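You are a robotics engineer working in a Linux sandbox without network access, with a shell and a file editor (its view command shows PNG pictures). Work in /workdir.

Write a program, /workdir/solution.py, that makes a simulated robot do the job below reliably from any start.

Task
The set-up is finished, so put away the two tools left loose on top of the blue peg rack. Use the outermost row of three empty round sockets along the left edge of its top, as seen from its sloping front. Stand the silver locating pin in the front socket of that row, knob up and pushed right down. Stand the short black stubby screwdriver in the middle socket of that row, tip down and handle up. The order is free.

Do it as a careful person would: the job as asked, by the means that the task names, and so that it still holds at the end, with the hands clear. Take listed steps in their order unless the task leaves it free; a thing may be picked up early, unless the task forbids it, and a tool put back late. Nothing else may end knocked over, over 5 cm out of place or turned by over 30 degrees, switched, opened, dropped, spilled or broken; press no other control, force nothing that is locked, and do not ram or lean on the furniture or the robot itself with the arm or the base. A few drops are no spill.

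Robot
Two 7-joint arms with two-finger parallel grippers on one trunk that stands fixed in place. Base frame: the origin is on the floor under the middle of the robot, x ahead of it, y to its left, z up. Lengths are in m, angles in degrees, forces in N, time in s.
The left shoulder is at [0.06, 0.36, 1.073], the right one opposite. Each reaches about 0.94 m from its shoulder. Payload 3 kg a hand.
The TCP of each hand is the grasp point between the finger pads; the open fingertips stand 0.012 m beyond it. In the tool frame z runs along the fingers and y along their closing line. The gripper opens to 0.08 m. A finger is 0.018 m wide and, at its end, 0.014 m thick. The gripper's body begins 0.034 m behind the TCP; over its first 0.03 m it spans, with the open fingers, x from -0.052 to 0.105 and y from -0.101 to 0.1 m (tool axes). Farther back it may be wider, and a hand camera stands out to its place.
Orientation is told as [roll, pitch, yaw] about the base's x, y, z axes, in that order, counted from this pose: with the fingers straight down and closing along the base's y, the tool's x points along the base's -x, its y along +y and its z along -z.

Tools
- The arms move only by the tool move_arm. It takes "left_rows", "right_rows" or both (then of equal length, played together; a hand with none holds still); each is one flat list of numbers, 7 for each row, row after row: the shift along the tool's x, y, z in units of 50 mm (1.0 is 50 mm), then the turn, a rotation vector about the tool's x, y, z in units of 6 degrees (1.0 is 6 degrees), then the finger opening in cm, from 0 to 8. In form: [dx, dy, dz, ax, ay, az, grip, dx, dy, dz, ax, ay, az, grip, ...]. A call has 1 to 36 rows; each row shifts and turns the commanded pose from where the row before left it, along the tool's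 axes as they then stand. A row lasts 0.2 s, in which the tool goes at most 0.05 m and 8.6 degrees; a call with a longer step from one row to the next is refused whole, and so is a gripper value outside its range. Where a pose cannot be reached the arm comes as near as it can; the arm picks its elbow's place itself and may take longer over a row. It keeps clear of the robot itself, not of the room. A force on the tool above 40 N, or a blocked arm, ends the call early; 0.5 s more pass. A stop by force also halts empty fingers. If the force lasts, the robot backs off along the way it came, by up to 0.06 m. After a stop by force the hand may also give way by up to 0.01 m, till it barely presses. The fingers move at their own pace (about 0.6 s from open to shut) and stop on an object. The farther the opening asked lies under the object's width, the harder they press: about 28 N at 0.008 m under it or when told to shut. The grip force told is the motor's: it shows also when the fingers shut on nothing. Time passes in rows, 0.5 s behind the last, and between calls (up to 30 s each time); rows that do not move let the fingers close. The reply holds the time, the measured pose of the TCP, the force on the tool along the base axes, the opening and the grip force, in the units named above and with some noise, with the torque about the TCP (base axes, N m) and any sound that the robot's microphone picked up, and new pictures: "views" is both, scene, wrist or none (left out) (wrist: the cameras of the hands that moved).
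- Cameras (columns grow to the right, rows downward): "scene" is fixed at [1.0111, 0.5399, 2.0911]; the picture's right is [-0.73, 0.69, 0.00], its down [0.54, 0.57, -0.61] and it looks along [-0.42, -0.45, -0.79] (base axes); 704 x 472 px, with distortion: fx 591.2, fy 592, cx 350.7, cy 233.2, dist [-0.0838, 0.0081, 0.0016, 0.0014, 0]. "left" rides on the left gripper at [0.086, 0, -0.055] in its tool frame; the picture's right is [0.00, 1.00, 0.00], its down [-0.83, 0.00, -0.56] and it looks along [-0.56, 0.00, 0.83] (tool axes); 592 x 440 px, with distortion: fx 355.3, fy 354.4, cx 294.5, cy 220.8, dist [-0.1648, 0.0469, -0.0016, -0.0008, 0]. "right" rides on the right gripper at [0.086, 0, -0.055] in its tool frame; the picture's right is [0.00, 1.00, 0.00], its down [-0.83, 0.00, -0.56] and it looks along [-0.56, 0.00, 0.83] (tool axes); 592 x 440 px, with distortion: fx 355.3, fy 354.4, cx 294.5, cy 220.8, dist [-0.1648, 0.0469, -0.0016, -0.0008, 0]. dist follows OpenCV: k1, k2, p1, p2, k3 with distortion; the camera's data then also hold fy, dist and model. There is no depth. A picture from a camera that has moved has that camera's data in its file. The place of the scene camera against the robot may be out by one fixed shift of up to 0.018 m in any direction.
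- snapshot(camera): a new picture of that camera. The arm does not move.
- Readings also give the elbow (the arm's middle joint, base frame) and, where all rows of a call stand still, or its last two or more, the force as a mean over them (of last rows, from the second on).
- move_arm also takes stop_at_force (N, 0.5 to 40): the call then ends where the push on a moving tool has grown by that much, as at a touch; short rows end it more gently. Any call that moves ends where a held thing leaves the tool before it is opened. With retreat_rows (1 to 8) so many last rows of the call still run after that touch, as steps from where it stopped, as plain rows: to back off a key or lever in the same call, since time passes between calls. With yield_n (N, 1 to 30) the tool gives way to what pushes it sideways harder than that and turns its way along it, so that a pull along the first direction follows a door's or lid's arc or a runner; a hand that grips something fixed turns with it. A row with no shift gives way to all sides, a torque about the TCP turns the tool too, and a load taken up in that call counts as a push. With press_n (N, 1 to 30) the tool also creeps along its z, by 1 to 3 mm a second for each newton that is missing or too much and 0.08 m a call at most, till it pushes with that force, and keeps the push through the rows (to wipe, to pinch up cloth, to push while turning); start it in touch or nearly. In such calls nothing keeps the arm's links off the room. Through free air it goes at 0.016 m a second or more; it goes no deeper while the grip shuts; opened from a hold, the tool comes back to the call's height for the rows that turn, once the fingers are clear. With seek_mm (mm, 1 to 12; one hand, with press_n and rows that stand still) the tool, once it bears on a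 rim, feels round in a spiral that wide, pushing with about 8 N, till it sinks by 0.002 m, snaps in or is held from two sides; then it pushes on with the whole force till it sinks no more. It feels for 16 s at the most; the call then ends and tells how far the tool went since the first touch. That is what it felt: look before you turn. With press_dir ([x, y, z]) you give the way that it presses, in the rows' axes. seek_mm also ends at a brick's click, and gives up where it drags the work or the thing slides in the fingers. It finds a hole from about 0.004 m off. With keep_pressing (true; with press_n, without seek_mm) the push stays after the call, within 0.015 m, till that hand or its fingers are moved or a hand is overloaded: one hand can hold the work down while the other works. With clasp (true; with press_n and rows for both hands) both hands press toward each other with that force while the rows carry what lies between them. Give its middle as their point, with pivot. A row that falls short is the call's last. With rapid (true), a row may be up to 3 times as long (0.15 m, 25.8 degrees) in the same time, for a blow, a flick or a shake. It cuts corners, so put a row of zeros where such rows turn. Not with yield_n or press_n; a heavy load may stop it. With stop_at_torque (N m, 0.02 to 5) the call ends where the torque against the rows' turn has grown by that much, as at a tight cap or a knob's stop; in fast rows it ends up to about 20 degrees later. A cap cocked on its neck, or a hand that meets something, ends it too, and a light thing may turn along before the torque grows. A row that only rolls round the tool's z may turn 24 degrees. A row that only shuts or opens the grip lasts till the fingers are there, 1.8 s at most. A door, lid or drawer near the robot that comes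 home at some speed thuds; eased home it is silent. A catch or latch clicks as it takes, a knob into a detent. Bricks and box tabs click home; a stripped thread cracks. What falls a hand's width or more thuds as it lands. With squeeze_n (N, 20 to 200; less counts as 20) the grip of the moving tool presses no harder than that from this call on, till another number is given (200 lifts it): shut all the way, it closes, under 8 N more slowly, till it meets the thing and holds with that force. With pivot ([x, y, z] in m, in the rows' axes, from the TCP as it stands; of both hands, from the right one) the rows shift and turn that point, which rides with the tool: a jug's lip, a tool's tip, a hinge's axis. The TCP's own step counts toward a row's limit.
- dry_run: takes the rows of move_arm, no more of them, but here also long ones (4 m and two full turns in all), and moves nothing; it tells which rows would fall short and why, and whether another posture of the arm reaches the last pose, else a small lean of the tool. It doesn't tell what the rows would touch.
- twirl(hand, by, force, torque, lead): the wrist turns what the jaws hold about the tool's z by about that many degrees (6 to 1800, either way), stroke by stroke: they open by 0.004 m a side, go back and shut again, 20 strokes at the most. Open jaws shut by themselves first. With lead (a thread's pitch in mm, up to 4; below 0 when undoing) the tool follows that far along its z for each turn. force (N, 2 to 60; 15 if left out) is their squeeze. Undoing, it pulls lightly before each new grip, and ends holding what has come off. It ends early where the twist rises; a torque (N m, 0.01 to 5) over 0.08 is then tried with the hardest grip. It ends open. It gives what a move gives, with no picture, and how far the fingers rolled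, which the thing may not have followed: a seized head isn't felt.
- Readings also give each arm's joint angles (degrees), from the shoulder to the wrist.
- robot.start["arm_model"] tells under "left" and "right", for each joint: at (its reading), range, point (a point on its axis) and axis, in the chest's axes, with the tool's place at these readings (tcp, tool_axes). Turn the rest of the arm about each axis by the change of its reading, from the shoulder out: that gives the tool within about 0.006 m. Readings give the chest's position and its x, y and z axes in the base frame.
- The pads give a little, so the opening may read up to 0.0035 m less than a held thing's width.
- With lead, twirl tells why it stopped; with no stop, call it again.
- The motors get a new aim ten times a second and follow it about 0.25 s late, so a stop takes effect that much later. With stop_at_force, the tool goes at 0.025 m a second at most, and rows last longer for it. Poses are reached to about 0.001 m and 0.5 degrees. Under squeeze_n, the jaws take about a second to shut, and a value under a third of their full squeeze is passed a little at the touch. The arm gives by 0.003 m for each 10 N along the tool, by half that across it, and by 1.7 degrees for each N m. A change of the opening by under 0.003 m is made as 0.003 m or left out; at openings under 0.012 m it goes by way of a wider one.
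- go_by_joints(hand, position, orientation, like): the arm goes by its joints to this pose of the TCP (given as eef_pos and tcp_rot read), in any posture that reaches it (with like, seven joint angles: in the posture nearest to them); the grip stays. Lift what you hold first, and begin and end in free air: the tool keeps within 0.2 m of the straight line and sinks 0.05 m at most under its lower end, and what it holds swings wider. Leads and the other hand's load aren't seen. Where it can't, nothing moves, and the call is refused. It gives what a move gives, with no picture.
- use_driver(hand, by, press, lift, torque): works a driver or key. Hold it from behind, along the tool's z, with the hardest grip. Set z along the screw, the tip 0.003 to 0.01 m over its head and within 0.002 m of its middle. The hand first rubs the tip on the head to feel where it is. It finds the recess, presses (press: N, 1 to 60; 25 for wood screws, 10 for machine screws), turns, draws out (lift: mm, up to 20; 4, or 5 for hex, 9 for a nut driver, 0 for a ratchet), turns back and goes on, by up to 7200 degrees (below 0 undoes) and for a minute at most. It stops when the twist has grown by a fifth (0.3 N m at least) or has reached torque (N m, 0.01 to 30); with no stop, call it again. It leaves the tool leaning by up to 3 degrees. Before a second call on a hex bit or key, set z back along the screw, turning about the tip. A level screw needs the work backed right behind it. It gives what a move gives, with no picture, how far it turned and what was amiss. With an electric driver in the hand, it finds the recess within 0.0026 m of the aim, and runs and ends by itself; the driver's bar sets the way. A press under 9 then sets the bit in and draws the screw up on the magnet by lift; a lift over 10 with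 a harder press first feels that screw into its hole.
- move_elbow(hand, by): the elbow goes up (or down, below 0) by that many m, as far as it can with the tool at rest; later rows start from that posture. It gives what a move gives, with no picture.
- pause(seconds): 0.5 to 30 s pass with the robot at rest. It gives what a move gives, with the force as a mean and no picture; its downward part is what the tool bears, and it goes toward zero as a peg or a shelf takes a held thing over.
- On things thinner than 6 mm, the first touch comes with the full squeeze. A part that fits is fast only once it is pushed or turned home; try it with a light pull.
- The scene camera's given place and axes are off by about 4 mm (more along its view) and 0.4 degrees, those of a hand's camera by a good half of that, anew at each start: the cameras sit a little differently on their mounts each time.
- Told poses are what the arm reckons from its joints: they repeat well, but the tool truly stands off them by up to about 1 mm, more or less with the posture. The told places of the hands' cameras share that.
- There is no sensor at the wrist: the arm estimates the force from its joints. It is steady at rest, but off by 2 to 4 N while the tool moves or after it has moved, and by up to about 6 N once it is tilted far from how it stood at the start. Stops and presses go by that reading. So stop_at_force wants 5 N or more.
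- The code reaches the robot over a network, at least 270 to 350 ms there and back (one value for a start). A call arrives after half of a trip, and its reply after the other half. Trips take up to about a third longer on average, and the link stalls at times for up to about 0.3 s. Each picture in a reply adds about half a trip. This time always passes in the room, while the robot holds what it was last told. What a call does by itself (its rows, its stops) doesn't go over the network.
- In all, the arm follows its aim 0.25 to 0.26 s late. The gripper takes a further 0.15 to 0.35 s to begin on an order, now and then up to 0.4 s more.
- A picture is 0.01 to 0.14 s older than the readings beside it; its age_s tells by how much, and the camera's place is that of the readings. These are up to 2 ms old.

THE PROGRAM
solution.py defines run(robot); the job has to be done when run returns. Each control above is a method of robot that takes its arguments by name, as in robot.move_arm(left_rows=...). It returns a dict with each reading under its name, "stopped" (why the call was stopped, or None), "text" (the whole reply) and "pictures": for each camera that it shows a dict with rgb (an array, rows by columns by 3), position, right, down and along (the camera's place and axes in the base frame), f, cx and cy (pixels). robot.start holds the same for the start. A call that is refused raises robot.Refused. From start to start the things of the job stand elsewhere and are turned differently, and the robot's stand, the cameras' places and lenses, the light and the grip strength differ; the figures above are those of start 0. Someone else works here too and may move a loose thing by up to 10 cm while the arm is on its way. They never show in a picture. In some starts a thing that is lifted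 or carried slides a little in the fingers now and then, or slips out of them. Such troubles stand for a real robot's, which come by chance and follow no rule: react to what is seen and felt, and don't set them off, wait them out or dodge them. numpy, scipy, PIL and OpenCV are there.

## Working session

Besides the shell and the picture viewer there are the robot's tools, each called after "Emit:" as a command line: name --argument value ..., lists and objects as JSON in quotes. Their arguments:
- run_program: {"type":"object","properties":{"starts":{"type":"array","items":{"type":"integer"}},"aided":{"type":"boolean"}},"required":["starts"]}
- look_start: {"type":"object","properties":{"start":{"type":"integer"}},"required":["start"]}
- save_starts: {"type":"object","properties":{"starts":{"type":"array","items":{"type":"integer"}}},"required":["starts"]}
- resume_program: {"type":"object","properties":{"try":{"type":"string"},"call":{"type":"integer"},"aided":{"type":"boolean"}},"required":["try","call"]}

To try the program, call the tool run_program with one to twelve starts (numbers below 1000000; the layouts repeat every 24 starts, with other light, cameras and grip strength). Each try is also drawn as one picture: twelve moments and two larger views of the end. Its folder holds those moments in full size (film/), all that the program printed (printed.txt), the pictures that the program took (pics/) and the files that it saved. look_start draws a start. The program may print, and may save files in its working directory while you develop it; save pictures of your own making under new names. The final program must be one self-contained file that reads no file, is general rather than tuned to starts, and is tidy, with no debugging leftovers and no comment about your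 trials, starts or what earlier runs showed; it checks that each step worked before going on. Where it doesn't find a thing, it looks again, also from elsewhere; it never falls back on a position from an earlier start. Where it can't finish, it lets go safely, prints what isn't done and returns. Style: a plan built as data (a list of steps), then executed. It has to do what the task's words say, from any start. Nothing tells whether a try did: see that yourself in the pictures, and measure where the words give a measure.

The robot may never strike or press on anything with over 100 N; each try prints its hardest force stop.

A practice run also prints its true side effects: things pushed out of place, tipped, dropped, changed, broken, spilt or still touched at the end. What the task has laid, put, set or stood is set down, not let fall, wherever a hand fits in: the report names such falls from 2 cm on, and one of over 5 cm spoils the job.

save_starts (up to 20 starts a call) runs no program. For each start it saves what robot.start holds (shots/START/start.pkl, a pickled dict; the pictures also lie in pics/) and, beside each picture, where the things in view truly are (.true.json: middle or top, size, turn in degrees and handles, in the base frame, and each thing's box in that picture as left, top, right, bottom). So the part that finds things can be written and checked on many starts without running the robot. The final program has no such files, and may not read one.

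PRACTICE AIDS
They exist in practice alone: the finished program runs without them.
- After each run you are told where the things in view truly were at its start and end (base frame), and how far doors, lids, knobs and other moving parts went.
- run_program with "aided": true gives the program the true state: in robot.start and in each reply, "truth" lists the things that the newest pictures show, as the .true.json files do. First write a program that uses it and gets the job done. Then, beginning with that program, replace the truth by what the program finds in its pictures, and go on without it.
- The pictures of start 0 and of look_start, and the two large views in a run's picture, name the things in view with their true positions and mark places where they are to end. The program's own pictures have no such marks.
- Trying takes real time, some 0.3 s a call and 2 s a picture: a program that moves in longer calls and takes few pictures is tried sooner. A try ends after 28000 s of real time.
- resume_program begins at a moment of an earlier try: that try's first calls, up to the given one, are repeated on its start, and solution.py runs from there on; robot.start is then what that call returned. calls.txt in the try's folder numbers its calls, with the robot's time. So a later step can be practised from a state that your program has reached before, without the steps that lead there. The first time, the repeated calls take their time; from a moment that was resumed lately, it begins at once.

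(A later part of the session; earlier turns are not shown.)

```bash
cd /workdir; cat runs/031_start4/trace.txt | head -150
```

```text
[0 p0] __init__ None
[4 p2] find_tools scr [181.4  18.1   6.5] tilt 82.5 to 217 | pin [44.7  5.5  0.2] tilt 0.7 to 305 scr2:0.47 pin2:0.39
[4 p2] find_rack [ 601.   200.2 1047.9] mount [-1.1 -0.6 -1.7]
[4 p2] choose 0.0 True [  1.   0. -53.] hold 42 
[11 p3] take w 0.0320 score 0.43
[12 p4] look_at_hold [-0.6  0.1 42.2] pitch -0.4 roll 0.1 slid/kept 0.45/0.45
[14 p5] look_at_hold [-0.8  0.1 42.5] pitch -0.4 roll 0.1 slid/kept 0.42/0.42
[19 p5] depth_of_held 0.4
[21 p5] depth_of_held 6.9
[25 p6] insert_pin [ 2.  -1.8 -9.1] tilt 1.1 to 130 0.26
[32 p7] push_pin False felt 7.5 [-0.8  1.2 -7.5] tilt 6.3 to 310 0.34
[39 p8] push_pin False felt 9.4 [-0.3  1.5 -9. ] tilt 6.2 to 304 0.29
[46 p9] push_pin False felt 18.7 [ -0.7  -0.  -20.5] tilt 4.5 to 313 0.24
Not done: the pin pushed right down
[46 p9] choose 3.3 False [ 0. -0. 37.] hold 74 [ 33.3 -41.6   6.5] tilt 82.6 to 60
[53 p10] take w 0.0353 score 0.35
[58 p11] relay [ 35.1 -40.4   7.9] tilt 82.8 to 59
[58 p11] choose 0.5 True [-35.  21.  59.] hold 74 
[65 p12] take w 0.0356 score 0.39
[66 p13] look_at_hold [48.5  1.6 56.6] pitch 41.9 roll -1.3 slid/kept 0.34/0.35
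[68 p14] look_at_hold [47.9  2.2 56.4] pitch 42.0 roll -1.2 slid/kept 0.28/0.26
grip 28.1
[70 p15] look_at_hold [47.7  2.4 57. ] pitch 42.0 roll -1.2 slid/kept 0.26/0.26
[72 p15] depth_of_held 26.1
[72 p15] gauge_tip [47.8  2.3 56.7] pitch 42.0 roll -1.2 slid/kept 0.26/0.26
0 0 T[  8.8  -0.6 -25.7] rim[10.2 -0.5] lean[3.  0.3] F[ 0. -1.  3.] push -0.5 w 34.9 px -0.08
0 1 T[  8.8  -0.6 -25.7] rim[10.2 -0.5] lean[3.  0.3] F[ 0.3 -1.2  3.1] push -0.3 w 34.7 px 0.98
0 2 T[  9.1  -0.4 -25.6] rim[10.6 -0.3] lean[3.2 0.2] F[ 2.5 -0.8  3.2] push 1.8 w 34.7 px 1.24
0 3 T[  9.2  -0.4 -25.6] rim[10.7 -0.3] lean[3.2 0.2] F[ 2.1 -0.8  3. ] push 1.4 w 34.7 px 1.14
0 4 T[  9.3  -0.5 -25.6] rim[10.8 -0.4] lean[3.2 0.2] F[ 2.3 -0.9  2.9] push 1.5 w 34.7 px 1.16
0 5 T[  9.9  -0.4 -25.6] rim[11.3 -0.3] lean[3.2 0.3] F[2.2 0.2 3.7] push 2.0 w 34.7 px 1.19
0 6 T[  9.9  -0.4 -25.6] rim[11.4 -0.2] lean[3.2 0.3] F[2.3 0.  3.5] push 2.0 w 34.7 px 0.02
0 7 T[  9.9  -0.6 -25.7] rim[11.4 -0.5] lean[3.2 0.2] F[ 3.3 -0.7  2.1] push 2.5 w 34.7 px 0.85
0 8 T[  9.9  -0.5 -25.6] rim[11.4 -0.5] lean[3.5 0.1] F[5.7 0.4 2.1] push 5.1 w 34.7 px 1.41
0 9 T[  9.9  -0.5 -25.6] rim[11.4 -0.5] lean[3.5 0.1] F[5.8 0.3 1.8] push 5.2 w 34.7 px 1.33
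0 10 T[  9.9  -0.5 -25.6] rim[11.4 -0.5] lean[3.5 0.1] F[6.  0.3 2.1] push 5.3 w 34.7 px 1.31
0 11 T[  9.8  -0.6 -25.6] rim[11.4 -0.6] lean[3.7 0.1] F[7.5 0.8 2.3] push 6.9 w 34.7 px 1.34
[104 p29] look_at_hold [47.5  0.3 57.1] pitch 42.2 roll 0.3 slid/kept 0.27/0.26
[47.5  0.3 57.1] pitch 42.2 roll 0.3 slid/kept 0.27/0.26
[106 p30] look_at_hold [47.3  0.2 57.4] pitch 42.3 roll 0.2 slid/kept 0.24/0.23
[108 p30] depth_of_held 25.7
[108 p30] gauge_tip [47.2  0.3 58. ] pitch 42.3 roll 0.2 slid/kept 0.24/0.23
1 0 T[  8.8  -0.1 -24.7] rim[9.9 0. ] lean[2.5 0.2] F[ 0.6 -0.5 -2.4] push 0.3 w 34.7 px 0.08
1 1 T[  8.8  -0.1 -24.7] rim[9.9 0. ] lean[2.5 0.2] F[ 1.  -0.7 -2.5] push 0.5 w 34.7 px -0.11
1 2 T[ 10.    0.2 -24.4] rim[11.1  0.3] lean[2.5 0.2] F[ 1.5 -1.8  0.2] push 0.4 w 34.7 px 1.12
1 3 T[  9.9   0.1 -24.4] rim[11.   0.2] lean[2.5 0.2] F[ 1.6 -1.8  0.1] push 0.5 w 34.7 px 0.01
1 4 T[  9.9   0.1 -24.4] rim[11.   0.2] lean[2.5 0.2] F[ 1.6 -1.5  0. ] push 0.6 w 34.7 px 0.06
1 5 T[ 10.4   0.3 -24.4] rim[11.5  0.4] lean[2.5 0.2] F[ 2.3 -1.6 -0.9] push 1.2 w 34.7 px -1.56
1 6 T[ 10.4   0.3 -24.5] rim[11.5  0.4] lean[2.5 0.2] F[ 2.2 -1.5 -0.7] push 1.2 w 34.7 px 0.45
1 7 T[ 10.9  -0.2 -24.7] rim[12.2 -0.1] lean[2.7 0.1] F[ 4.7 -0.9 -0.7] push 3.6 w 34.7 px -0.76
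1 8 T[ 11.   -0.2 -24.7] rim[12.3 -0.2] lean[2.7 0.1] F[ 4.7 -0.6 -0.5] push 3.8 w 34.7 px -0.80
1 9 T[ 11.1   0.1 -24.7] rim[12.3  0.1] lean[2.8 0.1] F[ 5.  -0.1 -0.5] push 4.3 w 34.7 px -0.34
1 10 T[ 11.1   0.1 -24.7] rim[12.4  0.2] lean[2.8 0.1] F[ 4.9 -0.4 -0.4] push 4.0 w 34.7 px -0.48
1 11 T[ 11.1   0.3 -24.7] rim[12.5  0.2] lean[ 3.  -0.1] F[ 9.  -0.7 -1.6] push 7.4 w 34.7 px -0.24
[139 p44] look_at_hold [47.2  0.2 57.6] pitch 42.7 roll 0.3 slid/kept 0.25/0.25
[47.2  0.2 57.6] pitch 42.7 roll 0.3 slid/kept 0.25/0.25
```

```bash
cd /workdir; cat src/a_base.py src/b_cell.py src/c_motion.py src/d_space.py src/e_grips.py
```

```text
"""Put the locating pin and the stubby screwdriver away in the blue peg rack.

Poses are 4 x 4 matrices in the base frame; lengths are in metres and angles in
degrees. The rack's frame lies on its top, in the middle of the front socket,
with x along the row of sockets and y toward the left edge. A tool's frame lies
at the end that goes into the socket, with z along the tool.
"""
from collections import namedtuple
from contextlib import suppress
from itertools import islice, product

import cv2
import numpy as np
from scipy.linalg import block_diag
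from scipy.ndimage import map_coordinates
from scipy.spatial.transform import Rotation

MM = 0.001
X, Y, Z = np.eye(3)
inv = np.linalg.inv
norm = np.linalg.norm


class Setback(Exception):
    """A step has not worked; it may be tried again after a new look."""


# ---------------------------------------------------------------- geometry

def frame(origin=(0, 0, 0), rotation=(0, 0, 0)):
    """The pose of an origin and a rotation vector; of many, if arrays are given."""
    origin, rotation = np.broadcast_arrays(np.asarray(origin, float), rotation)
    pose = np.zeros(origin.shape[:-1] + (4, 4))
    axes = Rotation.from_rotvec(np.radians(rotation).reshape(-1, 3)).as_matrix()
    pose[..., :3, :3] = axes.reshape(origin.shape + (3,))
    pose[..., :3, 3] = origin
    pose[..., 3, 3] = 1
    return pose


def turn(rotation):
    return frame(rotation=rotation)


def place(pose, points):
    """Points given in the frame of a pose (or of several poses), seen from outside it."""
    points = np.asarray(points, float)
    if points.ndim == 1:
        return pose[..., :3, :3] @ points + pose[..., :3, 3]
    return points @ np.swapaxes(pose[..., :3, :3], -1, -2) + pose[..., None, :3, 3]


def rotation_of(pose):
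    return Rotation.from_matrix(pose[:3, :3]).as_rotvec(degrees=True)


def swing(source, target):
    """The shortest rotation from one unit vector to another."""
    axis = np.cross(source, target)
    return axis / (norm(axis) + 1e-12) * np.degrees(np.arctan2(norm(axis), source @ target))


def unit(vectors):
    return vectors / (norm(vectors, axis=-1, keepdims=True) + 1e-12)



# ------------------------------------------------------ the rack and the tools

class Tool:
    """Sizes in millimetres. hull: cylinders (from, to, radius); holds: (where, width)."""

    def __init__(self, name, hull, holds, dip):
        self.name = name
        self.hull = np.array(hull) * MM
        self.holds = np.array(holds) * MM
        self.dip = dip              # of its axis when it lies


PIN = Tool("pin", [(0, 23.5, 13.5), (23.5, 68, 16.5)], [(42, 33), (60, 33)], 0)
DRIVER = Tool("screwdriver", [(0, 43, 3), (43, 57, 13.5), (57, 95, 17.5)],
              [(74, 35), (66, 35), (30, 5.5), (21, 5.5), (12, 5.5)], 7.4)

RACK_HEIGHT = 1.05
TOP = np.array([[-0.05, -0.17], [0.25, 0.05]])
SOCKETS = np.array([[0, 0, 0], [0.1, 0, 0], [0.2, 0, 0], [0.2, -0.1, 0]])
FRONT, MIDDLE = SOCKETS[:2]
SOCKET_DEPTH, PIN_DEPTH, PIN_LENGTH = 26 * MM, 23.5 * MM, 68 * MM
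BOLTS = [(0, -100), (100, -100), (100, -200)]
FIXTURES = MM * np.array(           # cylinders: one end, the other end, radius
    [(x, y, 0, x, y, 38, 14) for x, y in BOLTS]
    + [(x, y, 37, x, y, 60, 19) for x, y in BOLTS]
    + [(0, -200, 0, 0, -200, 175, 20), (200, -200, 0, 200, -200, 175, 20),
       (-150, -223, 150, 100, -188, 150, 20), (115, -188, 150, 365, -190, 150, 20),
       (-140, -216, 90, -140, -216, 365, 24), (131, -195, 90, 131, -195, 365, 24),
       (-170, -300, 180, 370, -300, 180, 45), (-140, -300, 90, -140, -300, 365, 30),
       (130, -300, 90, 130, -300, 365, 30)])

# --------------------------------------------------------------------- arm

HAND_DOWN = turn(180 * Y)
CAMERA = frame((0.086, 0, -0.055), -34 * Y) @ turn(90 * Z)     # in the hand's frame
OPEN, FINGERTIP = 0.08, 0.012
TWIST_STOP = 127            # the wrist cannot turn the hand through this heading
WRIST, WRIST_OFFSET, FULL_STRETCH = 0.21, 0.088, 0.715


def box_points(low, high, spacing):
    """Points on the faces of a box given in millimetres."""
    ticks = [np.linspace(a, b, int(np.ceil((b - a) / spacing)) + 1) for a, b in zip(low, high)]
    grid = np.array(list(product(*ticks)))
    return grid[((grid == low) | (grid == high)).any(axis=1)] * MM


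HAND_BODY = np.vstack([box_points(*box) for box in (
    ((-20, -102, -115), (20, 102, -34), 14),        # gripper
    ((-52, -17, -80), (-20, 17, -42), 12),          # its connector
    ((20, -17, -85), (110, 17, -49), 12),           # camera and stalk
    ((-50, -50, -155), (80, 80, -115), 25),         # flange
    ((-60, -60, -330), (60, 60, -155), 30))])       # wrist
FINGER = np.vstack([box_points((-9, 0, -7), (9, 15, 12), 9),
                    box_points((-11, 6, -34), (11, 29, -14), 11)])


def finger_points(opening):
    finger = FINGER + Y * opening / 2
    return np.vstack([finger, finger * (1, -1, 1)])


def hand_at(numbers):
    """The hand's pose for a position, a tilt about x and y and a twist."""
    tilt = (numbers[3], numbers[4], 0)
    return frame(numbers[:3], tilt) @ turn(Z * numbers[5]) @ HAND_DOWN


def numbers_of(hand):
    tilt = swing(-Z, hand[:3, 2])
    twist = rotation_of(turn(-tilt) @ hand @ HAND_DOWN)[2]
    return np.r_[hand[:3, 3], tilt[:2], (twist - TWIST_STOP) % 360 + TWIST_STOP - 360]


def path_through(poses, step=0.025, angle=6):
    """Poses that lead in short steps from the first of the given ones through the others."""
    path = []
    for a, b in zip(map(numbers_of, poses), map(numbers_of, poses[1:])):
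        count = int(np.ceil(max(norm((b - a)[:3]) / step, norm((b - a)[3:]) / angle, 1e-3)))
        path += [hand_at(a + (b - a) * i / count) for i in range(1, count + 1)]
    return path


def hands_for_view(eye, target):
    """Poses of the hand that put its camera at a point and aim it at another."""
    along = unit(target - eye)
    right = unit(np.cross(Z, along))
    camera = frame(eye)
    camera[:3, :3] = np.c_[right, np.cross(along, right), along]
    return [camera @ turn(Z * roll) @ inv(CAMERA) for roll in (0, 20, -20, 40, -40, 60, -60)]


class Arm:
    """The left arm; the clamps stand between the right one and the tools."""

    def __init__(self, robot):
        self.robot = robot
        self.reply = robot.start
        self.opening = OPEN
        joints = robot.start["arm_model"]["left"]["point"]
        self.shoulder = np.add(robot.start["chest position"], joints[1])

    @property
    def pose(self):
        angles = Rotation.from_euler("xyz", self.reply["left_tcp_rot"], degrees=True)
        return frame(self.reply["left_eef_pos"], angles.as_rotvec(degrees=True)) @ HAND_DOWN

    @property
    def width(self):
        return self.reply["left_gripper_width"]

    @property
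    def force(self):
        return np.array(self.reply["left_ft_force"])

    def stretch(self, hand):
        """The part of its full length that the arm needs for a pose (or for each)."""
        x, y, z = (place(inv(hand), self.shoulder) + Z * WRIST).T
        return np.hypot(np.hypot(x, y) - WRIST_OFFSET, z) / FULL_STRETCH

    def rows(self, path):
        steps = [inv(a) @ b for a, b in zip([self.pose] + path, path)]
        return [np.r_[s[:3, 3] / 0.05, rotation_of(s) / 6, self.opening * 100].tolist()
                for s in steps]

    def reaches(self, poses):
        """Whether the arm can go through these poses, from where it is."""
        rows = self.rows(path_through([self.pose] + poses, step=0.5, angle=35))
        try:
            return "every row is in reach" in self.robot.dry_run(left_rows=sum(rows, []))
        except self.robot.Refused:
            return False

    def play(self, rows, **options):
        self.reply = self.robot.move_arm(left_rows=sum(rows, []), **options)
        return self.reply["stopped"]

    def rest(self, count=2, **options):
        return self.play([[0] * 6 + [self.opening * 100]] * count, **options)

    def go(self, poses, step=0.025, angle=6, **options):
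        """Go through poses; tell why the arm was stopped, if it was."""
        path = path_through([self.pose, *poses], step, angle)
        while path:
            part, path = path[:35], path[35:]
            if self.play(self.rows(part + part[-1:]), **options):
                break
        return self.reply["stopped"]

    def off(self, pose):
        """How far the hand is from a pose; a degree counts as a millimetre and a half."""
        miss = inv(self.pose) @ pose
        return max(norm(miss[:3, 3]), norm(rotation_of(miss)) * 1.5 * MM)

    def move(self, *poses, step=0.025, within=1.5 * MM):
        """Go through poses in free air, and make up for what is missed at the end."""
        stopped = self.go(poses, step)
        for _ in range(3):
            if not stopped and within < self.off(poses[-1]) < 0.02:
                stopped = self.go(poses[-1:], 5 * MM)
        if stopped or self.off(poses[-1]) > within + 4 * MM:
            raise Setback(stopped or "the hand has not got where it was sent")

    def feel(self, shift, force=7, step=0.5 * MM):
        """Creep along a line; tell whether something was touched on it."""
        step = max(step, norm(shift) / 34)
        return bool(self.go([frame(shift) @ self.pose], step, stop_at_force=force))

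    def grip(self, opening):
        self.opening = opening
        self.rest(1)


# -------------------------------------------------------------- free space

APPROACH = 0.05
NO_LOAD = np.zeros((0, 3))


def backed(hand, by=APPROACH):
    return hand @ frame(-Z * by)


def cylinders_of(tool, pose):
    """A tool as cylinders (one end, the other end, radius)."""
    return np.array([np.r_[place(pose, Z * low), place(pose, Z * high), radius]
                     for low, high, radius in tool.hull])


def shell_of(tool, pose):
    """A tool as points on its surface."""
    around = np.exp(2j * np.pi * np.arange(8) / 8)
    return place(pose, [(radius * w.real, radius * w.imag, along)
                        for low, high, radius in tool.hull for w in around
                        for along in np.linspace(low, high, int((high - low) / 0.012) + 2)])


def distance_to(cylinders, points):
    start, end, radius = cylinders[:, :3], cylinders[:, 3:6], cylinders[:, 6]
    middle, axis = (start + end) / 2, unit(end - start)
    along = points @ axis.T - (middle * axis).sum(1)
    square = (points ** 2).sum(1)[:, None] - 2 * points @ middle.T + (middle ** 2).sum(1)
    across = np.sqrt(np.maximum(square - along ** 2, 0)) - radius
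    along = np.abs(along) - norm(end - start, axis=1) / 2
    return np.hypot(np.maximum(along, 0), np.maximum(across, 0)).min()


class Space:
    """The room that the arm's length, the rack, its fixtures and some tools leave."""

    def __init__(self, arm, rack, tools):
        self.arm = arm
        self.rack = rack
        self.into_rack = inv(rack)
        self.cylinders = np.vstack([FIXTURES] + [cylinders_of(tool, self.into_rack @ pose)
                                                 for tool, pose in tools.items()])

    def beside(self, points):
        """Distance of points from all that stands or lies on the rack."""
        return distance_to(self.cylinders, place(self.into_rack, points))

    def above(self, points):
        """Distance of points from the rack's body."""
        local = place(self.into_rack, points)
        return np.maximum(local[:, 2], local[:, 1] - TOP[1, 1]).min()

    def room(self, hand, opening, load=NO_LOAD):
        """Room around the hand; finger tips and load, which work at the top, get a discount."""
        body = place(hand, HAND_BODY)
        tips = place(hand, np.vstack([finger_points(opening), load]))
        return min(self.beside(np.vstack([body, tips])), self.above(body),
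                   self.above(tips) + 6 * MM)

    def effort(self, hand, opening):
        """How awkward it is to come to a pose along the fingers; infinite if it can't be."""
        way = [backed(hand, by) for by in (0, APPROACH / 2, APPROACH)]
        stretch, twist = self.arm.stretch(np.array(way)).max(), numbers_of(hand)[5]
        if stretch > 0.998 or self.above(place(hand, finger_points(opening))) < 2 * MM:
            return np.inf
        room = min(self.room(pose, opening) for pose in way)
        if room < 4 * MM:
            return np.inf
        return (max(0, stretch - 0.93) * 40 + max(0, 9 - room / MM) * 0.6
                + max(0, abs(twist + 55) - 130) * 0.05)

    def routes(self, start, goal, opening, load=NO_LOAD):
        """Free ways between two poses, the straightest first; a load stays above the rack."""
        ends = min(self.room(pose, opening, load) for pose in (start, goal))
        margin = np.clip(0.9 * ends, 2 * MM, 10 * MM)
        chance = np.random.default_rng(0)
        for spread in np.linspace(0, 1, 300):
            shifts = chance.uniform((-0.15, -0.03, 0), (0.08, 0.2, 0.15), (2, 3)) * spread
            vias = frame(shifts @ self.rack[:3, :3].T) @ np.array([start, goal])
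            if len(load) and not all(map(self.catches, place(vias, load.mean(0)))):
                continue
            path = path_through([start, *vias, goal], 0.01, 6)
            if self.arm.stretch(np.array(path)).max() < 1 and all(
                    self.room(hand, opening, load) > margin for hand in path):
                yield [*vias, goal]

    def catches(self, point):
        """Whether a thing that slips at this point lands softly on the top."""
        x, y, z = place(self.into_rack, point)
        return TOP[0, 0] < x < TOP[1, 0] and y < TOP[1, 1] - 0.01 and z < 0.1


# --------------------------------------------------------- grips and moves

Style = namedtuple("Style", "slants holds skews")   # slant: of the fingers against the tool
Grip = namedtuple("Grip", "cost grasp opening")     # grasp: the hand in the tool's frame
Move = namedtuple("Move", "cost grip goal final")

RELAY_COST = 3
FROM_ABOVE = Style((0, 12, -12, 24, -24, 36, -36), (0, 1), (0,))
UPRIGHTING = Style((48, 42, 55, 62), (0,), (0,))
ANYHOW = Style((82, -82, 67, -67, 97, -97, 52, -52, 112, -112, 125, -125), range(5), (0, 20, -20))


def ranked(options):
    return sorted((each for each in options if each.cost < np.inf), key=lambda each: each.cost)


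def lying(tool, spot, heading):
    """The pose of a tool that lies with its main hold over a spot of the top."""
    along = tool.holds[0, 0]
    return frame(spot + Z * 16 * MM, Z * heading) @ turn(Y * (90 - tool.dip)) @ frame(-Z * along)


def grips_on(tool, pose, style, space):
    """The grips of a style on a tool as it lies or stands, the plainest first."""
    holds = [hold for hold in style.holds if hold < len(tool.holds)]
    options = np.array(list(product(holds, style.slants, np.arange(0, 360, 7.5), style.skews)))
    hold, slant, spin, skew = options.T[..., None]
    along, width = tool.holds[hold[:, 0].astype(int)].T
    hands = pose @ turn(Z * spin) @ frame(Z * along[:, None], X * skew) @ turn(Y * (180 - slant))
    lopsided, stretch = abs(hands[:, 2, 1]), space.arm.stretch(hands)
    plain = (abs(abs(slant) - style.slants[0]) / 25 + (hold > 0) + abs(skew) / 5)[:, 0]
    plain += 7 * lopsided
    usable = (hands[:, 2, 2] < -0.6) & (lopsided < 0.4) & (stretch < 1)
    order = np.argsort(plain + np.maximum(stretch - 0.93, 0) * 40)
    own = cylinders_of(tool, pose)
    for i in order[usable[order]]:
        grips = []
        for extra, opening in enumerate(width[i] + np.array([21, 13]) * MM):
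            short = max(0, 3.5 * MM - space.above(place(hands[i], finger_points(opening))))
            hand = frame(Z * short) @ hands[i]
            if short < 10 * MM and distance_to(own, place(hand, HAND_BODY)) > 3 * MM:
                cost = plain[i] + extra + space.effort(hand, opening)
                grips.append(Grip(cost, inv(pose) @ hand, opening))
        yield from ranked(grips)[:1]


class Planner:
    """Finds the moves that bring a tool to its goal, if need be by way of spots on the top."""

    def __init__(self, tool, space, goals):
        self.tool = tool
        self.space = space
        self.goals = goals          # for a grasp, the poses in which the tool may end
        self.costs = {}
        self.spots = []
        for x, y, heading in product((0.045, 0.07, 0.1, 0.125, 0.15), (0.022, -0.005, -0.035),
                                     range(0, 360, 20)):
            spot = lying(tool, np.array([x, y, 0]), heading)
            belly = place(spot, Z * tool.holds[0, 0] + Z * np.array([[-0.025], [0], [0.015]]))
            if (norm(belly[:, None, :2] - SOCKETS[:, :2], axis=2).min() > 0.022
                    and space.beside(shell_of(tool, space.rack @ spot)) > 0.012):
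                self.spots.append(space.rack @ spot)
        self.spots = np.array(self.spots)

    def upright(self, pose):
        return self.tool is PIN and pose[2, 2] > 0.7

    def direct(self, pose, count):
        style = FROM_ABOVE if self.upright(pose) else UPRIGHTING
        choices = (ranked(
            Move(grip.cost + self.space.effort(goal @ grip.grasp, grip.opening), grip, goal, True)
            for goal in self.goals(grip.grasp))[:2]
            for grip in grips_on(self.tool, pose, style, self.space))
        return ranked(sum(islice(filter(None, choices), count), []))

    def by_spot(self, pose, count, more):
        """Moves to a spot from which the goal is reached with so many more spots."""
        moves = []
        for grip in islice(grips_on(self.tool, pose, ANYHOW, self.space), count):
            hands = self.spots @ grip.grasp
            for i in np.flatnonzero(self.space.arm.stretch(hands) < 0.995):
                cost = grip.cost + RELAY_COST + self.onward(i, more)
                if cost < np.inf:
                    cost += self.space.effort(hands[i], grip.opening)
                    moves.append(Move(cost, grip, self.spots[i], False))
        return ranked(moves)

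    def onward(self, spot, more):
        if (spot, more) not in self.costs:
            pose = self.spots[spot]
            moves = self.by_spot(pose, 3, more - 1) if more else self.direct(pose, 2)
            self.costs[spot, more] = moves[0].cost if moves else np.inf
        return self.costs[spot, more]

    def moves(self, pose):
        """First moves, the best first."""
        direct = self.direct(pose, 12)
        yield from (move for move in direct[:12] if move.cost < 6)
        if not self.upright(pose):
            direct = ranked(direct[:12] + self.by_spot(pose, 40, 0)[:12])
            yield from (move for move in direct if move.cost < 14)
            direct = ranked(direct + self.by_spot(pose, 40, 1)[:12])
        yield from direct
```

```bash
cd /workdir; cat src/f_vision.py src/g_sight.py src/dev_log.py tr.py ed.py
```

```text
# ------------------------------------------------------------------ vision
# Things are found by their edges. An edge point has a direction across it, toward the side
# that is stronger in one of two tones: dark (sockets, screwdriver, rubber) or bare metal.

Edges = namedtuple("Edges", "points inward tone")
DARK, METAL = 0, 1
TONES = np.array([(0, -0.5, -0.5), (1.5, 0, -1)], np.float32)       # from red, green, blue


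def joined(parts):
    return Edges(*map(np.concatenate, zip(*parts)))


def chosen(edges, which):
    return Edges(*(field[which] for field in edges))


def moved(pose, edges):
    return Edges(place(pose, edges.points), edges.inward @ pose[:3, :3].T, edges.tone)


def ring_edges(centre, radius, eye, dark_side, count=36):
    """The edge of a level circle; dark_side(outward) points from it toward its dark side."""
    angles = 2 * np.pi * np.arange(count)[:, None] / count
    outward = np.cos(angles) * X + np.sin(angles) * Y
    points = centre + radius * outward
    across = unit(np.cross(np.cross(Z, outward), points - eye))
    across *= np.sign((across * dark_side(outward)).sum(1, keepdims=True))
    return Edges(points, across, np.full(count, DARK)), outward


class Discs:
    """Dark level discs, such as the mouths of sockets."""

    def __init__(self, discs):
        self.discs = discs

    def edges(self, eye):
        return joined(ring_edges(centre, radius, eye, np.negative)[0]
                      for centre, radius in self.discs)


class Turned:
    """The look of a turned part, or of one that is nearly so. Sizes are in millimetres.

    profile: (along, half width); metal: the stretch that is bare; borders: (along, side) where
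    black lies to that side; sections: (along, thickness over width, squareness, centre x, y).
    """

    def __init__(self, profile, metal, borders, sections=((0, 1, 2, 0, 0),)):
        self.profile, self.metal, self.borders = np.array(profile) * MM, np.array(metal) * MM, borders
        self.sections = np.array(sections) * (MM, 1, 1, MM, MM)
        angles = np.linspace(0, 2 * np.pi, 49)
        points, normals = [], []
        for a, b in zip(self.profile, self.profile[1:]):
            along, radius = np.linspace(a, b, int(norm(b - a) / (2.5 * MM)) + 2).T[..., None]
            flat, power, x, y = self.section(along)
            radius = (radius + 1e-5) / self.size(np.cos(angles), np.sin(angles), flat, power)
            strip = np.dstack([x + radius * np.cos(angles), y + radius * np.sin(angles),
                               along + 0 * angles])
            around = np.roll(strip[:, :-1], -1, 1) - np.roll(strip[:, :-1], 1, 1)
            around = np.concatenate([around, around[:, :1]], 1)
            points.append(strip)
            normals.append(unit(np.cross(around, strip[-1] - strip[0])))
        self.points, self.normals = np.concatenate(points), np.concatenate(normals)

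    def section(self, along):
        return [np.interp(along, self.sections[:, 0], column) for column in self.sections.T[1:]]

    @staticmethod
    def size(x, y, flat, power):
        """The half width of the section that goes through a point."""
        return (abs(x / flat) ** power + abs(y) ** power) ** (1 / power)

    def covers(self, points, eye):
        """Whether the part itself hides these points of its surface."""
        probes = points[:, None] + unit(eye - points)[:, None] * np.arange(3, 70, 4)[:, None] * MM
        flat, power, x, y = self.section(probes[..., 2])
        size = self.size(probes[..., 0] - x, probes[..., 1] - y, flat, power)
        return (size < np.interp(probes[..., 2], *self.profile.T, left=0, right=0) - 0.1 * MM).any(1)

    def edges(self, eye):
        """The outline, where the surface turns away from the eye, and the borders of bands."""
        facing = (self.normals * unit(eye - self.points)).sum(-1)
        parts = []
        for axis in (0, 1):
            a, b = [tuple([slice(None)] * axis + [cut]) for cut in (slice(-1), slice(1, None))]
            turns = facing[a] * facing[b] < 0
            share = (facing[a][turns] / (facing[a] - facing[b])[turns])[:, None]
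            points, normals = (field[a][turns] * (1 - share) + field[b][turns] * share
                               for field in (self.points, self.normals))
            bare = (points[:, 2] > self.metal[0]) & (points[:, 2] < self.metal[1])
            parts.append(Edges(points, -unit(normals), np.where(bare, METAL, DARK)))
        outline = joined(parts)
        cells = np.round(np.c_[outline.points / (2.5 * MM), outline.inward * 0.7])
        parts = [chosen(outline, np.unique(cells, axis=0, return_index=True)[1])]
        for along, side in self.borders:
            radius = np.interp(along * MM, *self.profile.T)
            ring, outward = ring_edges(Z * along * MM, radius, eye, lambda _: Z * side,
                                       max(16, int(radius / MM * 4)))
            parts.append(chosen(ring, (outward * unit(eye - ring.points)).sum(1) > 0.2))
        edges = joined(parts)
        return chosen(edges, ~self.covers(edges.points, eye))


class View:
    """One picture, with the pose of its camera."""

    def __init__(self, picture):
        axes = np.array([picture["right"], picture["down"], picture["along"]]).T
        self.told = frame(picture["position"], Rotation.from_matrix(axes).as_rotvec(degrees=True))
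        self.camera = self.told
        self.focal = np.array([picture["f"], picture["fy"]])
        self.centre = np.array([picture["cx"], picture["cy"]])
        self.lens = picture["dist"]
        self.tones = cv2.GaussianBlur(np.float32(picture["rgb"]) @ TONES.T, (0, 0), 0.7)
        self.nearest = np.full(self.tones.shape[:2], np.inf, np.float32)
        self.hand, self.fingers = None, []

    @property
    def eye(self):
        return self.camera[:3, 3]

    def project(self, points):
        """Column, row and depth of points."""
        x, y, depth = np.moveaxis((points - self.eye) @ self.camera[:3, :3], -1, 0)
        x, y = (np.clip(side / np.maximum(depth, MM), -1.5, 1.5) for side in (x, y))
        k1, k2, p1, p2, k3 = self.lens
        square, mixed = x * x + y * y, 2 * x * y
        gain = 1 + square * (k1 + square * (k2 + square * k3))
        return (self.focal[0] * (x * gain + p1 * mixed + p2 * (square + 2 * x * x)) + self.centre[0],
                self.focal[1] * (y * gain + p2 * mixed + p1 * (square + 2 * y * y)) + self.centre[1],
                depth)

    def pixel_size(self, points):
        return ((points - self.eye) @ self.camera[:3, 2] / self.focal[0])[..., None]

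    def screen(self, bodies):
        """Note which convex bodies, each given by points, stand in the view."""
        self.nearest[:] = np.inf
        shapes = [self.project(body) for body in bodies]
        for u, v, depth in sorted(shapes, key=lambda shape: -shape[2].mean()):
            if depth.min() > 0.01:
                hull = cv2.convexHull(np.int32(np.c_[u, v].round()))
                cv2.fillConvexPoly(self.nearest, hull, float(depth.mean()))

    def cell(self, u, v):
        rows, columns = self.nearest.shape
        return np.clip(v + 0.5, 0, rows - 1).astype(int), np.clip(u + 0.5, 0, columns - 1).astype(int)

    def shows(self, points):
        u, v, depth = self.project(points)
        rows, columns = self.nearest.shape
        return ((u > 4) & (u < columns - 5) & (v > 4) & (v < rows - 5) & (depth > 0.02)
                & (depth < self.nearest[self.cell(u, v)]))

    def edges_of(self, look, pose):
        return moved(pose, look.edges(place(inv(pose), self.eye)))

    def contrast(self, edges, shifts, span):
        """How well edges match the picture, from 0 to 1, at each of many shifts."""
        points = edges.points + shifts[:, None]
        step = edges.inward * self.pixel_size(edges.points) * span
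        inner, outer = (self.tones[(*self.cell(*self.project(points + side * step)[:2]), edges.tone)]
                        for side in (1, -1))
        rise = inner - outer
        return (np.maximum(rise / (abs(rise) + 25), -0.3) * self.shows(points)).mean(1)

    def crossings(self, edges, reach):
        """The three strongest steps of tone across each edge: offsets in pixels, strengths."""
        offsets = np.arange(-reach - 1, reach + 1.1, 0.5)
        step = edges.inward * self.pixel_size(edges.points)
        u, v, _ = self.project(edges.points[:, None] + offsets[:, None] * step[:, None])
        tone = map_coordinates(self.tones, [v, u, edges.tone[:, None] + 0 * u], order=1, mode="nearest")
        slope = (tone[:, 3:] - tone[:, :-3]) / 1.5
        before, peak, after = slope[:, :-2], slope[:, 1:-1], slope[:, 2:]
        strength = np.where((peak > before) & (peak >= after) & (peak > 2), peak, 0)
        place_of = offsets[1:-4] + 0.75 + 0.25 * (before - after) / np.minimum(before - 2 * peak + after, -1e-3)
        best = np.argsort(-strength, axis=1)[:, :3]
        return np.take_along_axis(place_of, best, 1), np.take_along_axis(strength, best, 1)


def search(look, seeds, shifts, views, count, span=2.5):
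    """The best matching poses among seeds, each tried at many shifts."""
    found = []
    for seed in seeds:
        outlines = [view.edges_of(look, seed) for view in views]
        scores = sum(view.contrast(chosen(edges, slice(None, None, 1 + len(edges.tone) // 60)), shifts, span)
                     for view, edges in zip(views, outlines))
        found.append((scores.max() / len(views), frame(shifts[scores.argmax()]) @ seed))
    return sorted(found, key=lambda each: -each[0])[:count]


Fit = namedtuple("Fit", "pose mount spread score seen")


def changed(pose, change):
    """A pose shifted (millimetres) and turned (degrees) along its own axes."""
    return pose @ frame(change[:3] * MM, change[3:6])


def fit(look, pose, views, spread, mount, reach=7):
    """Draw a pose, and the camera on its mount, to the edges in the pictures.

    spread is the covariance of twelve changes, of the pose and of the mount. Each edge may
    also be blurred to its dark side, by one common amount.
    """
    stiffness = block_diag(inv(spread), 1 / 0.5 ** 2)
    change = np.zeros(13)
    for scatters in ((reach / 2, reach / 3, 1.5), (2, 1.5, 1), (1, 0.7, 0.7)):
        now, parts = changed(pose, change), []
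        for view in views:
            view.camera = view.told @ changed(mount, change[6:])
            edges = view.edges_of(look, now)
            edges = chosen(edges, view.shows(edges.points))
            levers = [np.c_[own.inward * MM, np.radians(np.cross(own.points, own.inward))]
                      for own in (moved(inv(now), edges), moved(inv(view.camera), edges))]
            rates = np.c_[levers[0], -levers[1]] / view.pixel_size(edges.points)
            parts.append((np.c_[rates, edges.tone == DARK], *view.crossings(edges, reach)))
        rates, offsets, strengths = map(np.concatenate, zip(*parts))
        offsets += (rates[:, :12] @ change[:12])[:, None]
        for scatter in np.repeat(scatters, 3):
            misses = offsets - (rates @ change)[:, None]
            likely = strengths / (strengths + 12) * np.exp(-0.5 * (misses / scatter) ** 2)
            weights = likely / (likely.sum(1, keepdims=True) + 0.25) / (2 * scatter) ** 2
            information = stiffness + rates.T * weights.sum(1) @ rates
            change = np.linalg.solve(information, rates.T @ (weights * offsets).sum(1))
    return Fit(changed(pose, change), changed(mount, change[6:]), inv(information)[:12, :12],
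               likely.max(1).sum() / (len(likely) + 20), len(likely))


# ------------------------------------------------------------------- sight

MOUTHS = [(centre, 14.3 * MM) for centre in SOCKETS]
BOLT_HEADS = [(np.array([x, y, 57]) * MM, 18.5 * MM) for x, y in BOLTS]
LOOKS = {
    PIN: Turned([(0, 0), (0, 12.1), (2, 13.3), (24, 13.3), (25.3, 16.3), (38, 16.3), (41.6, 9),
                 (44.6, 7), (56.8, 7), (60, 14), (62.5, 16.4), (66.8, 15.6), (68, 8), (68, 0)],
                (-1, 69), [(11.8, 1), (13.7, -1)]),
    DRIVER: Turned([(0, 0), (0, 0.9), (3.7, 2.95), (43.5, 2.95), (43.6, 7), (44.5, 11.8), (46, 13.6),
                    (52, 12.7), (56, 13), (61, 15.5), (69, 16.8), (86.7, 17.1), (91.5, 14.3),
                    (94.3, 7), (94.8, 0)], (16, 43), [(15.8, -1)],
                   [(43.5, 1, 2, 0, 0), (43.6, 0.94, 2.6, -0.55, -0.4)])}

ON_TOP = (4, 4, 0.5, 0.7, 0.7, 6)      # slack of a pose: shifts in millimetres, turns in degrees
IN_SOCKET = (3, 3, 3, 4, 4, 4)
SLID, JUST_GRIPPED, HELD_FAST = (3, 1.5, 3, 3, 4, 1.5), (1, 1, 1, 1.5, 1, 1.5), (0.6, 0.5, 0.6, 0.5, 0.3, 0.5)
LIKENESS = 0.18                         # the least score of a true match


def grid(half, step):
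    ticks = np.arange(-half, half + step / 2, step) * MM
    return np.array(list(product(ticks, ticks, [0])))


def spread_of(slack, pivot=np.eye(4), mount=(0.02, 0.01)):
    """The covariance for slack along and about the axes of a pivot, and for the camera's mount."""
    axes = pivot[:3, :3]
    levers = block_diag(axes, axes, np.eye(6))
    levers[:3, 3:6] = np.radians(np.cross(pivot[:3, 3] / MM, axes.T).T)
    return levers * np.r_[slack, np.repeat(mount, 3)] ** 2 @ levers.T


def rests_of(tool):
    """The ways in which a tool may stand or lie on the rack: poses, shifts and slack."""
    tiles = np.array(list(product(np.arange(-0.02, 0.25, 0.06), np.arange(-0.14, 0.05, 0.06), [0])))
    headings = range(0, 360, 15)
    yield [lying(tool, tile, heading) for tile in tiles for heading in headings], grid(30, 3), ON_TOP
    if tool is PIN:
        yield frame(tiles), grid(30, 2), ON_TOP
        yield [frame(socket - Z * depth * MM) for socket in SOCKETS
               for depth in range(4, 25, 2)], grid(0, 1), IN_SOCKET
    else:
        yield [frame(socket - Z * depth * MM, Z * heading) @ turn(Y * tilt)
               for socket in SOCKETS for heading in headings
               for tilt, depth in ((2, 26), (42, 24), (50, 17), (60, 9), (68, 3))], grid(13.5, 3), IN_SOCKET


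def rims_of(cylinder):
    ends, radius = cylinder[:6].reshape(2, 1, 3), cylinder[6]
    around = turn(swing(Z, unit(ends[1, 0] - ends[0, 0]))) @ turn(Z * np.arange(0, 360, 30)[:, None])
    return (ends + place(around, X * radius)).reshape(-1, 3)


def apart(pose, other):
    """The distance between two poses of a tool, at its farther end."""
    return norm(place(pose - other, [Z * 0, Z * 0.08]), axis=1).max()


def best_of(fits):
    return max(fits, key=lambda each: each.score)


class Sight:
    """What the pictures tell: where the rack, the camera on its mount and the tools are."""

    def __init__(self, arm):
        self.arm = arm
        self.rack = None
        self.mount = np.eye(4)
        self.spread = spread_of((5, 5, 3, 0, 0, 2), mount=(2, 0.25))
        self.tools = {}

    def view(self):
        view = View(self.arm.robot.snapshot(camera="left")["pictures"]["left"])
        view.hand = self.arm.pose
        view.fingers = np.split(place(view.hand, finger_points(self.arm.width)), 2)
        return view

    def prepare(self, views, tools):
        """Tell views of the camera's true place and of what stands in their way."""
        bodies = [place(self.rack, rims_of(each)) for each in FIXTURES[:10]]
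        bodies += [rims_of(each) for tool, pose in tools.items() for each in cylinders_of(tool, pose)]
        for view in views:
            view.camera = view.told @ self.mount
            view.screen(bodies + view.fingers)

    def others(self, tool):
        return {other: pose for other, pose in self.tools.items() if other is not tool}

    def search_rack(self, views):
        """Score and rough pose of the rack, by its sockets and bolts, anywhere in reach."""
        seeds = [frame((x, y, RACK_HEIGHT), Z * yaw) for x in np.arange(0.5, 0.85, 0.06)
                 for y in np.arange(-0.05, 0.35, 0.06) for yaw in (0, -7, 7)]
        return search(Discs(MOUTHS + BOLT_HEADS), seeds, grid(30, 3), views, 1)[0]

    def fit_rack(self, views, mouths=MOUTHS, drift=0.5):
        """Refine the rack's pose; the arm's own errors let it drift from view to view."""
        self.prepare(views, self.tools)
        spread = self.spread + spread_of((drift, drift, 0.2, 0.01, 0.01, 0.05))
        found = fit(Discs(mouths), self.rack, views, spread, self.mount)
        if found.score < LIKENESS:
            return False
        self.rack, self.mount, self.spread = found.pose, found.mount, found.spread
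        return True

    def fit_tool(self, tool, pose, views, slack, pivot=None):
        pivot = frame(place(pose, Z * 0.045)) if pivot is None else pivot
        return fit(LOOKS[tool], pose, views, spread_of(slack, inv(pose) @ pivot), self.mount)

    def has_room(self, tool, pose):
        """Whether a tool could be there: on the top and clear of the fixtures."""
        local = inv(self.rack) @ pose
        middle = place(local, Z * 0.05)[:2]
        return ((TOP[0] < middle) & (middle < TOP[1])).all() and distance_to(
            FIXTURES, shell_of(tool, local)) > -3 * MM

    def find(self, tool, views):
        """Search the whole top for a tool; tell whether one match stands out."""
        self.prepare(views, self.others(tool))
        fits = []
        for seeds, shifts, slack in rests_of(tool):
            found = search(LOOKS[tool], self.rack @ np.array(seeds), shifts @ self.rack[:3, :3].T, views, 40)
            poses = [pose for _, pose in found if self.has_room(tool, pose)][:8]
            poses = [self.fit_tool(tool, pose, views, slack).pose for pose in poses]
            fits += [self.fit_tool(tool, pose, views, slack) for pose in poses]
        best = best_of(fits)
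        rivals = [each.score for each in fits if apart(each.pose, best.pose) > 0.02]
        if best.score < max(LIKENESS, 1.3 * max(rivals, default=0)):
            return False
        self.tools[tool] = best.pose
        return True

    def confirm(self, tool, views, slack=ON_TOP):
        """Refine the pose of a tool; tell whether it is still there."""
        self.prepare(views, self.others(tool))
        pose = self.tools[tool]
        near = search(LOOKS[tool], [pose], grid(4, 1), views, 1)[0][1]
        found = best_of(self.fit_tool(tool, seed, views, slack) for seed in (pose, near))
        if found.score < LIKENESS:
            return False
        self.tools[tool] = found.pose
        return True

    def grasp_of(self, tool, grasp, view, slack):
        """The hand's pose in the frame of the held tool, which may have slid in the fingers."""
        self.prepare([view], {})
        seeds = view.hand @ turn(list(product((0, -5, 5), range(-30, 31, 5), [0]))) @ inv(grasp)
        along = np.arange(-19.5, 20, 1.5)
        shifts = MM * np.array(list(product(along, np.arange(-6, 7, 1.5), along))) @ view.hand[:3, :3].T
        slid = best_of(self.fit_tool(tool, pose, [view], SLID, view.hand)
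                       for _, pose in search(LOOKS[tool], seeds, shifts, [view], 8, 3))
        slid = self.fit_tool(tool, slid.pose, [view], SLID, view.hand)
        kept = self.fit_tool(tool, view.hand @ inv(grasp), [view], slack, view.hand)
        found = kept if kept.score > 0.75 * slid.score else slid
        if found.score < LIKENESS * (0.7 if found is kept else 1):
            raise Setback(f"the {tool.name} is not to be made out in the hand")
        self.tools[tool] = found.pose
        return inv(found.pose) @ view.hand


# ---- dev logging
import pickle, time, functools
np.set_printoptions(precision=2, suppress=True, linewidth=170)
FOUND=[]; LOG=[]; STACK=[]; CALLS=[0]
class Spy:
    def __init__(s,robot): s.r=robot; s.start=robot.start; s.Refused=robot.Refused; LOG.append(('start',{k:v for k,v in robot.start.items() if k!='text'}))
    def move_arm(s,**k): CALLS[0]+=1; s.last=s.r.move_arm(**k); return s.last
    def dry_run(s,**k): return s.r.dry_run(**k)
    def pause(s,**k): CALLS[0]+=1; return s.r.pause(**k)
    def snapshot(s,**k):
        CALLS[0]+=1; r=s.r.snapshot(**k); s.shot=r; LOG.append(('/'.join(STACK),{k:v for k,v in {**getattr(s,'last',s.start),**r}.items() if k!='text'})); return r
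def brief(job,p):
    l=inv(job.rack)@p; return f"{(l[:3,3]*1000).round(1)} tilt {tilt_of(l):.1f} to {np.degrees(np.arctan2(l[1,2],l[0,2]))%360:.0f}"
def traced(name,after=None):
    f=getattr(Job,name)
    @functools.wraps(f)
    def g(job,*a,**k):
        STACK.append(name)
        try:
            r=f(job,*a,**k)
            if after: print(f"[{CALLS[0]} p{len(LOG)-1}]",name,after(job,r,*a))
            return r
        finally: STACK.pop()
    setattr(Job,name,g)
def both(job,*a): return ' | '.join(t.name[:3]+' '+brief(job,p) for t,p in job.tools.items())+' '+' '.join(FOUND.pop(0) for _ in FOUND[:])
traced('find_tools',both); traced('find_rack',lambda j,r:f'{(j.rack[:3,3]*1000).round(1)} mount {(j.sight.mount[:3,3]*1000).round(1)}')
traced('choose',lambda j,m,t,_: m and f'{m.cost:.1f} {m.final} {numbers_of(j.tools[t]@m.grip.grasp)[3:].round()} hold {m.grip.grasp[2,3]*1000:.0f} '+('' if m.final else brief(j,m.goal)))
SC=[]
_ft=Sight.fit_tool
def fit_tool(s,*a,**k): f=_ft(s,*a,**k); SC.append(round(f.score,2)); return f
Sight.fit_tool=fit_tool
def hold(j,*a):
    g=inv(j.grasp); return f"{(g[:3,3]*1000).round(1)} pitch {np.degrees(np.arctan2(-g[0,2],-g[2,2])):.1f} roll {g[1,2]*57.3:.1f} slid/kept {SC[-2]}/{SC[-1]}"
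def corner(job,*a):
    l=inv(job.rack@frame(MIDDLE,Z*CORNER_HEADING))@job.arm.pose@inv(job.grasp)
    return f"T{(l[:3,3]*1000).round(1)} rim{(place(l,Z*.026)[:2]*1000).round(1)} lean{(l[:2,2]*57.3).round(1)} F{job.arm.force.round(1)}"
traced('take',lambda j,r,*a:f"w {j.arm.width:.4f} score {max(SC[-2:])}"); traced('look_at_hold',hold); traced('gauge_tip',hold); traced('lean_into_corner',corner)
traced('depth_of_held',lambda j,r:round(r*1000,1)); traced('push_pin',lambda j,r:f"{j.pin_pushed} felt {j.felt:.1f} "+brief(j,j.tools[PIN])+f" {max(SC[-2:])}")
traced('insert_pin',lambda j,r:brief(j,j.tools[PIN])+f" {max(SC[-2:])}"); traced('relay',lambda j,r,*a:brief(j,j.tools[DRIVER]))
for n in ('stand_driver','put_aside','move_driver_aside'): traced(n)
_feel=Arm.feel
def feel(arm,shift,force=7,**k):
    r=_feel(arm,shift,force,**k)
    if force==31: Job.felt=(1.05+PIN_LENGTH-place(arm.pose,Z*FINGERTIP)[2])*1000
    return r
Arm.feel=feel
_find=Sight.find
def find(s,tool,views):
    n=len(SC); r=_find(s,tool,views); FOUND.append(f"{tool.name[:3]}{len(views)}:{max(SC[n:])}{'' if r else '?'}"); return r
Sight.find=find
JOBS=[]; traced('__init__',lambda j,*a:JOBS.append(j))
PLAN=[s._replace(action=getattr(Job,s.action.__name__)) for s in PLAN]
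_run=run
def run(robot):
    import contextlib,io,sys,traceback
    out=io.StringIO()
    try:
        with contextlib.redirect_stdout(out):
            try: main(Spy(robot))
            except Exception: print(traceback.format_exc())
    finally:
        pickle.dump(LOG,open('log.pkl','wb')); open('trace.txt','w').write(out.getvalue())
        print(''.join(l for l in out.getvalue().splitlines(True) if not l.startswith('[')))
main=_run
# python3 tr.py run i j k ... : truth at these pictures and a sheet
import sys; from logs import *
L=load(sys.argv[1]); ix=[int(a) for a in sys.argv[2:]]; o=truth_rack(L[0][1])[:3,3] if any(t['name']=='front end socket' for t in L[0][1]['truth']) else 0
for i in ix:
    t,r=L[i]; print(i,t,round(r['left_gripper_width'],4),[(q['name'][:3],((np.array(q['centre'])-o)*1000).round().tolist(),q['tilt'],q['yaw']) for q in r.get('truth',[]) if 'locating' in q['name'] or 'stubby' in q['name']])
sheet([L[i][1]['pictures']['left']['rgb'] for i in ix],min(3,len(ix)),'m.png',0.75)
def sub(path,old,new):
    s=open(path).read(); assert s.count(old)==1,(path,old,s.count(old)); open(path,'w').write(s.replace(old,new))
def between(path,a,b,new):
    s=open(path).read(); i=s.index(a); j=s.index(b,i) if b else len(s); open(path,'w').write(s[:i]+new+s[j:])
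g='src/g_sight.py'; h='src/h_job.py'; e='src/e_grips.py'; d='src/dev_log.py'; c='src/c_motion.py'; sp='src/d_space.py'; f='src/f_vision.py'; pl='src/i_plan.py'; b='src/b_cell.py'
```

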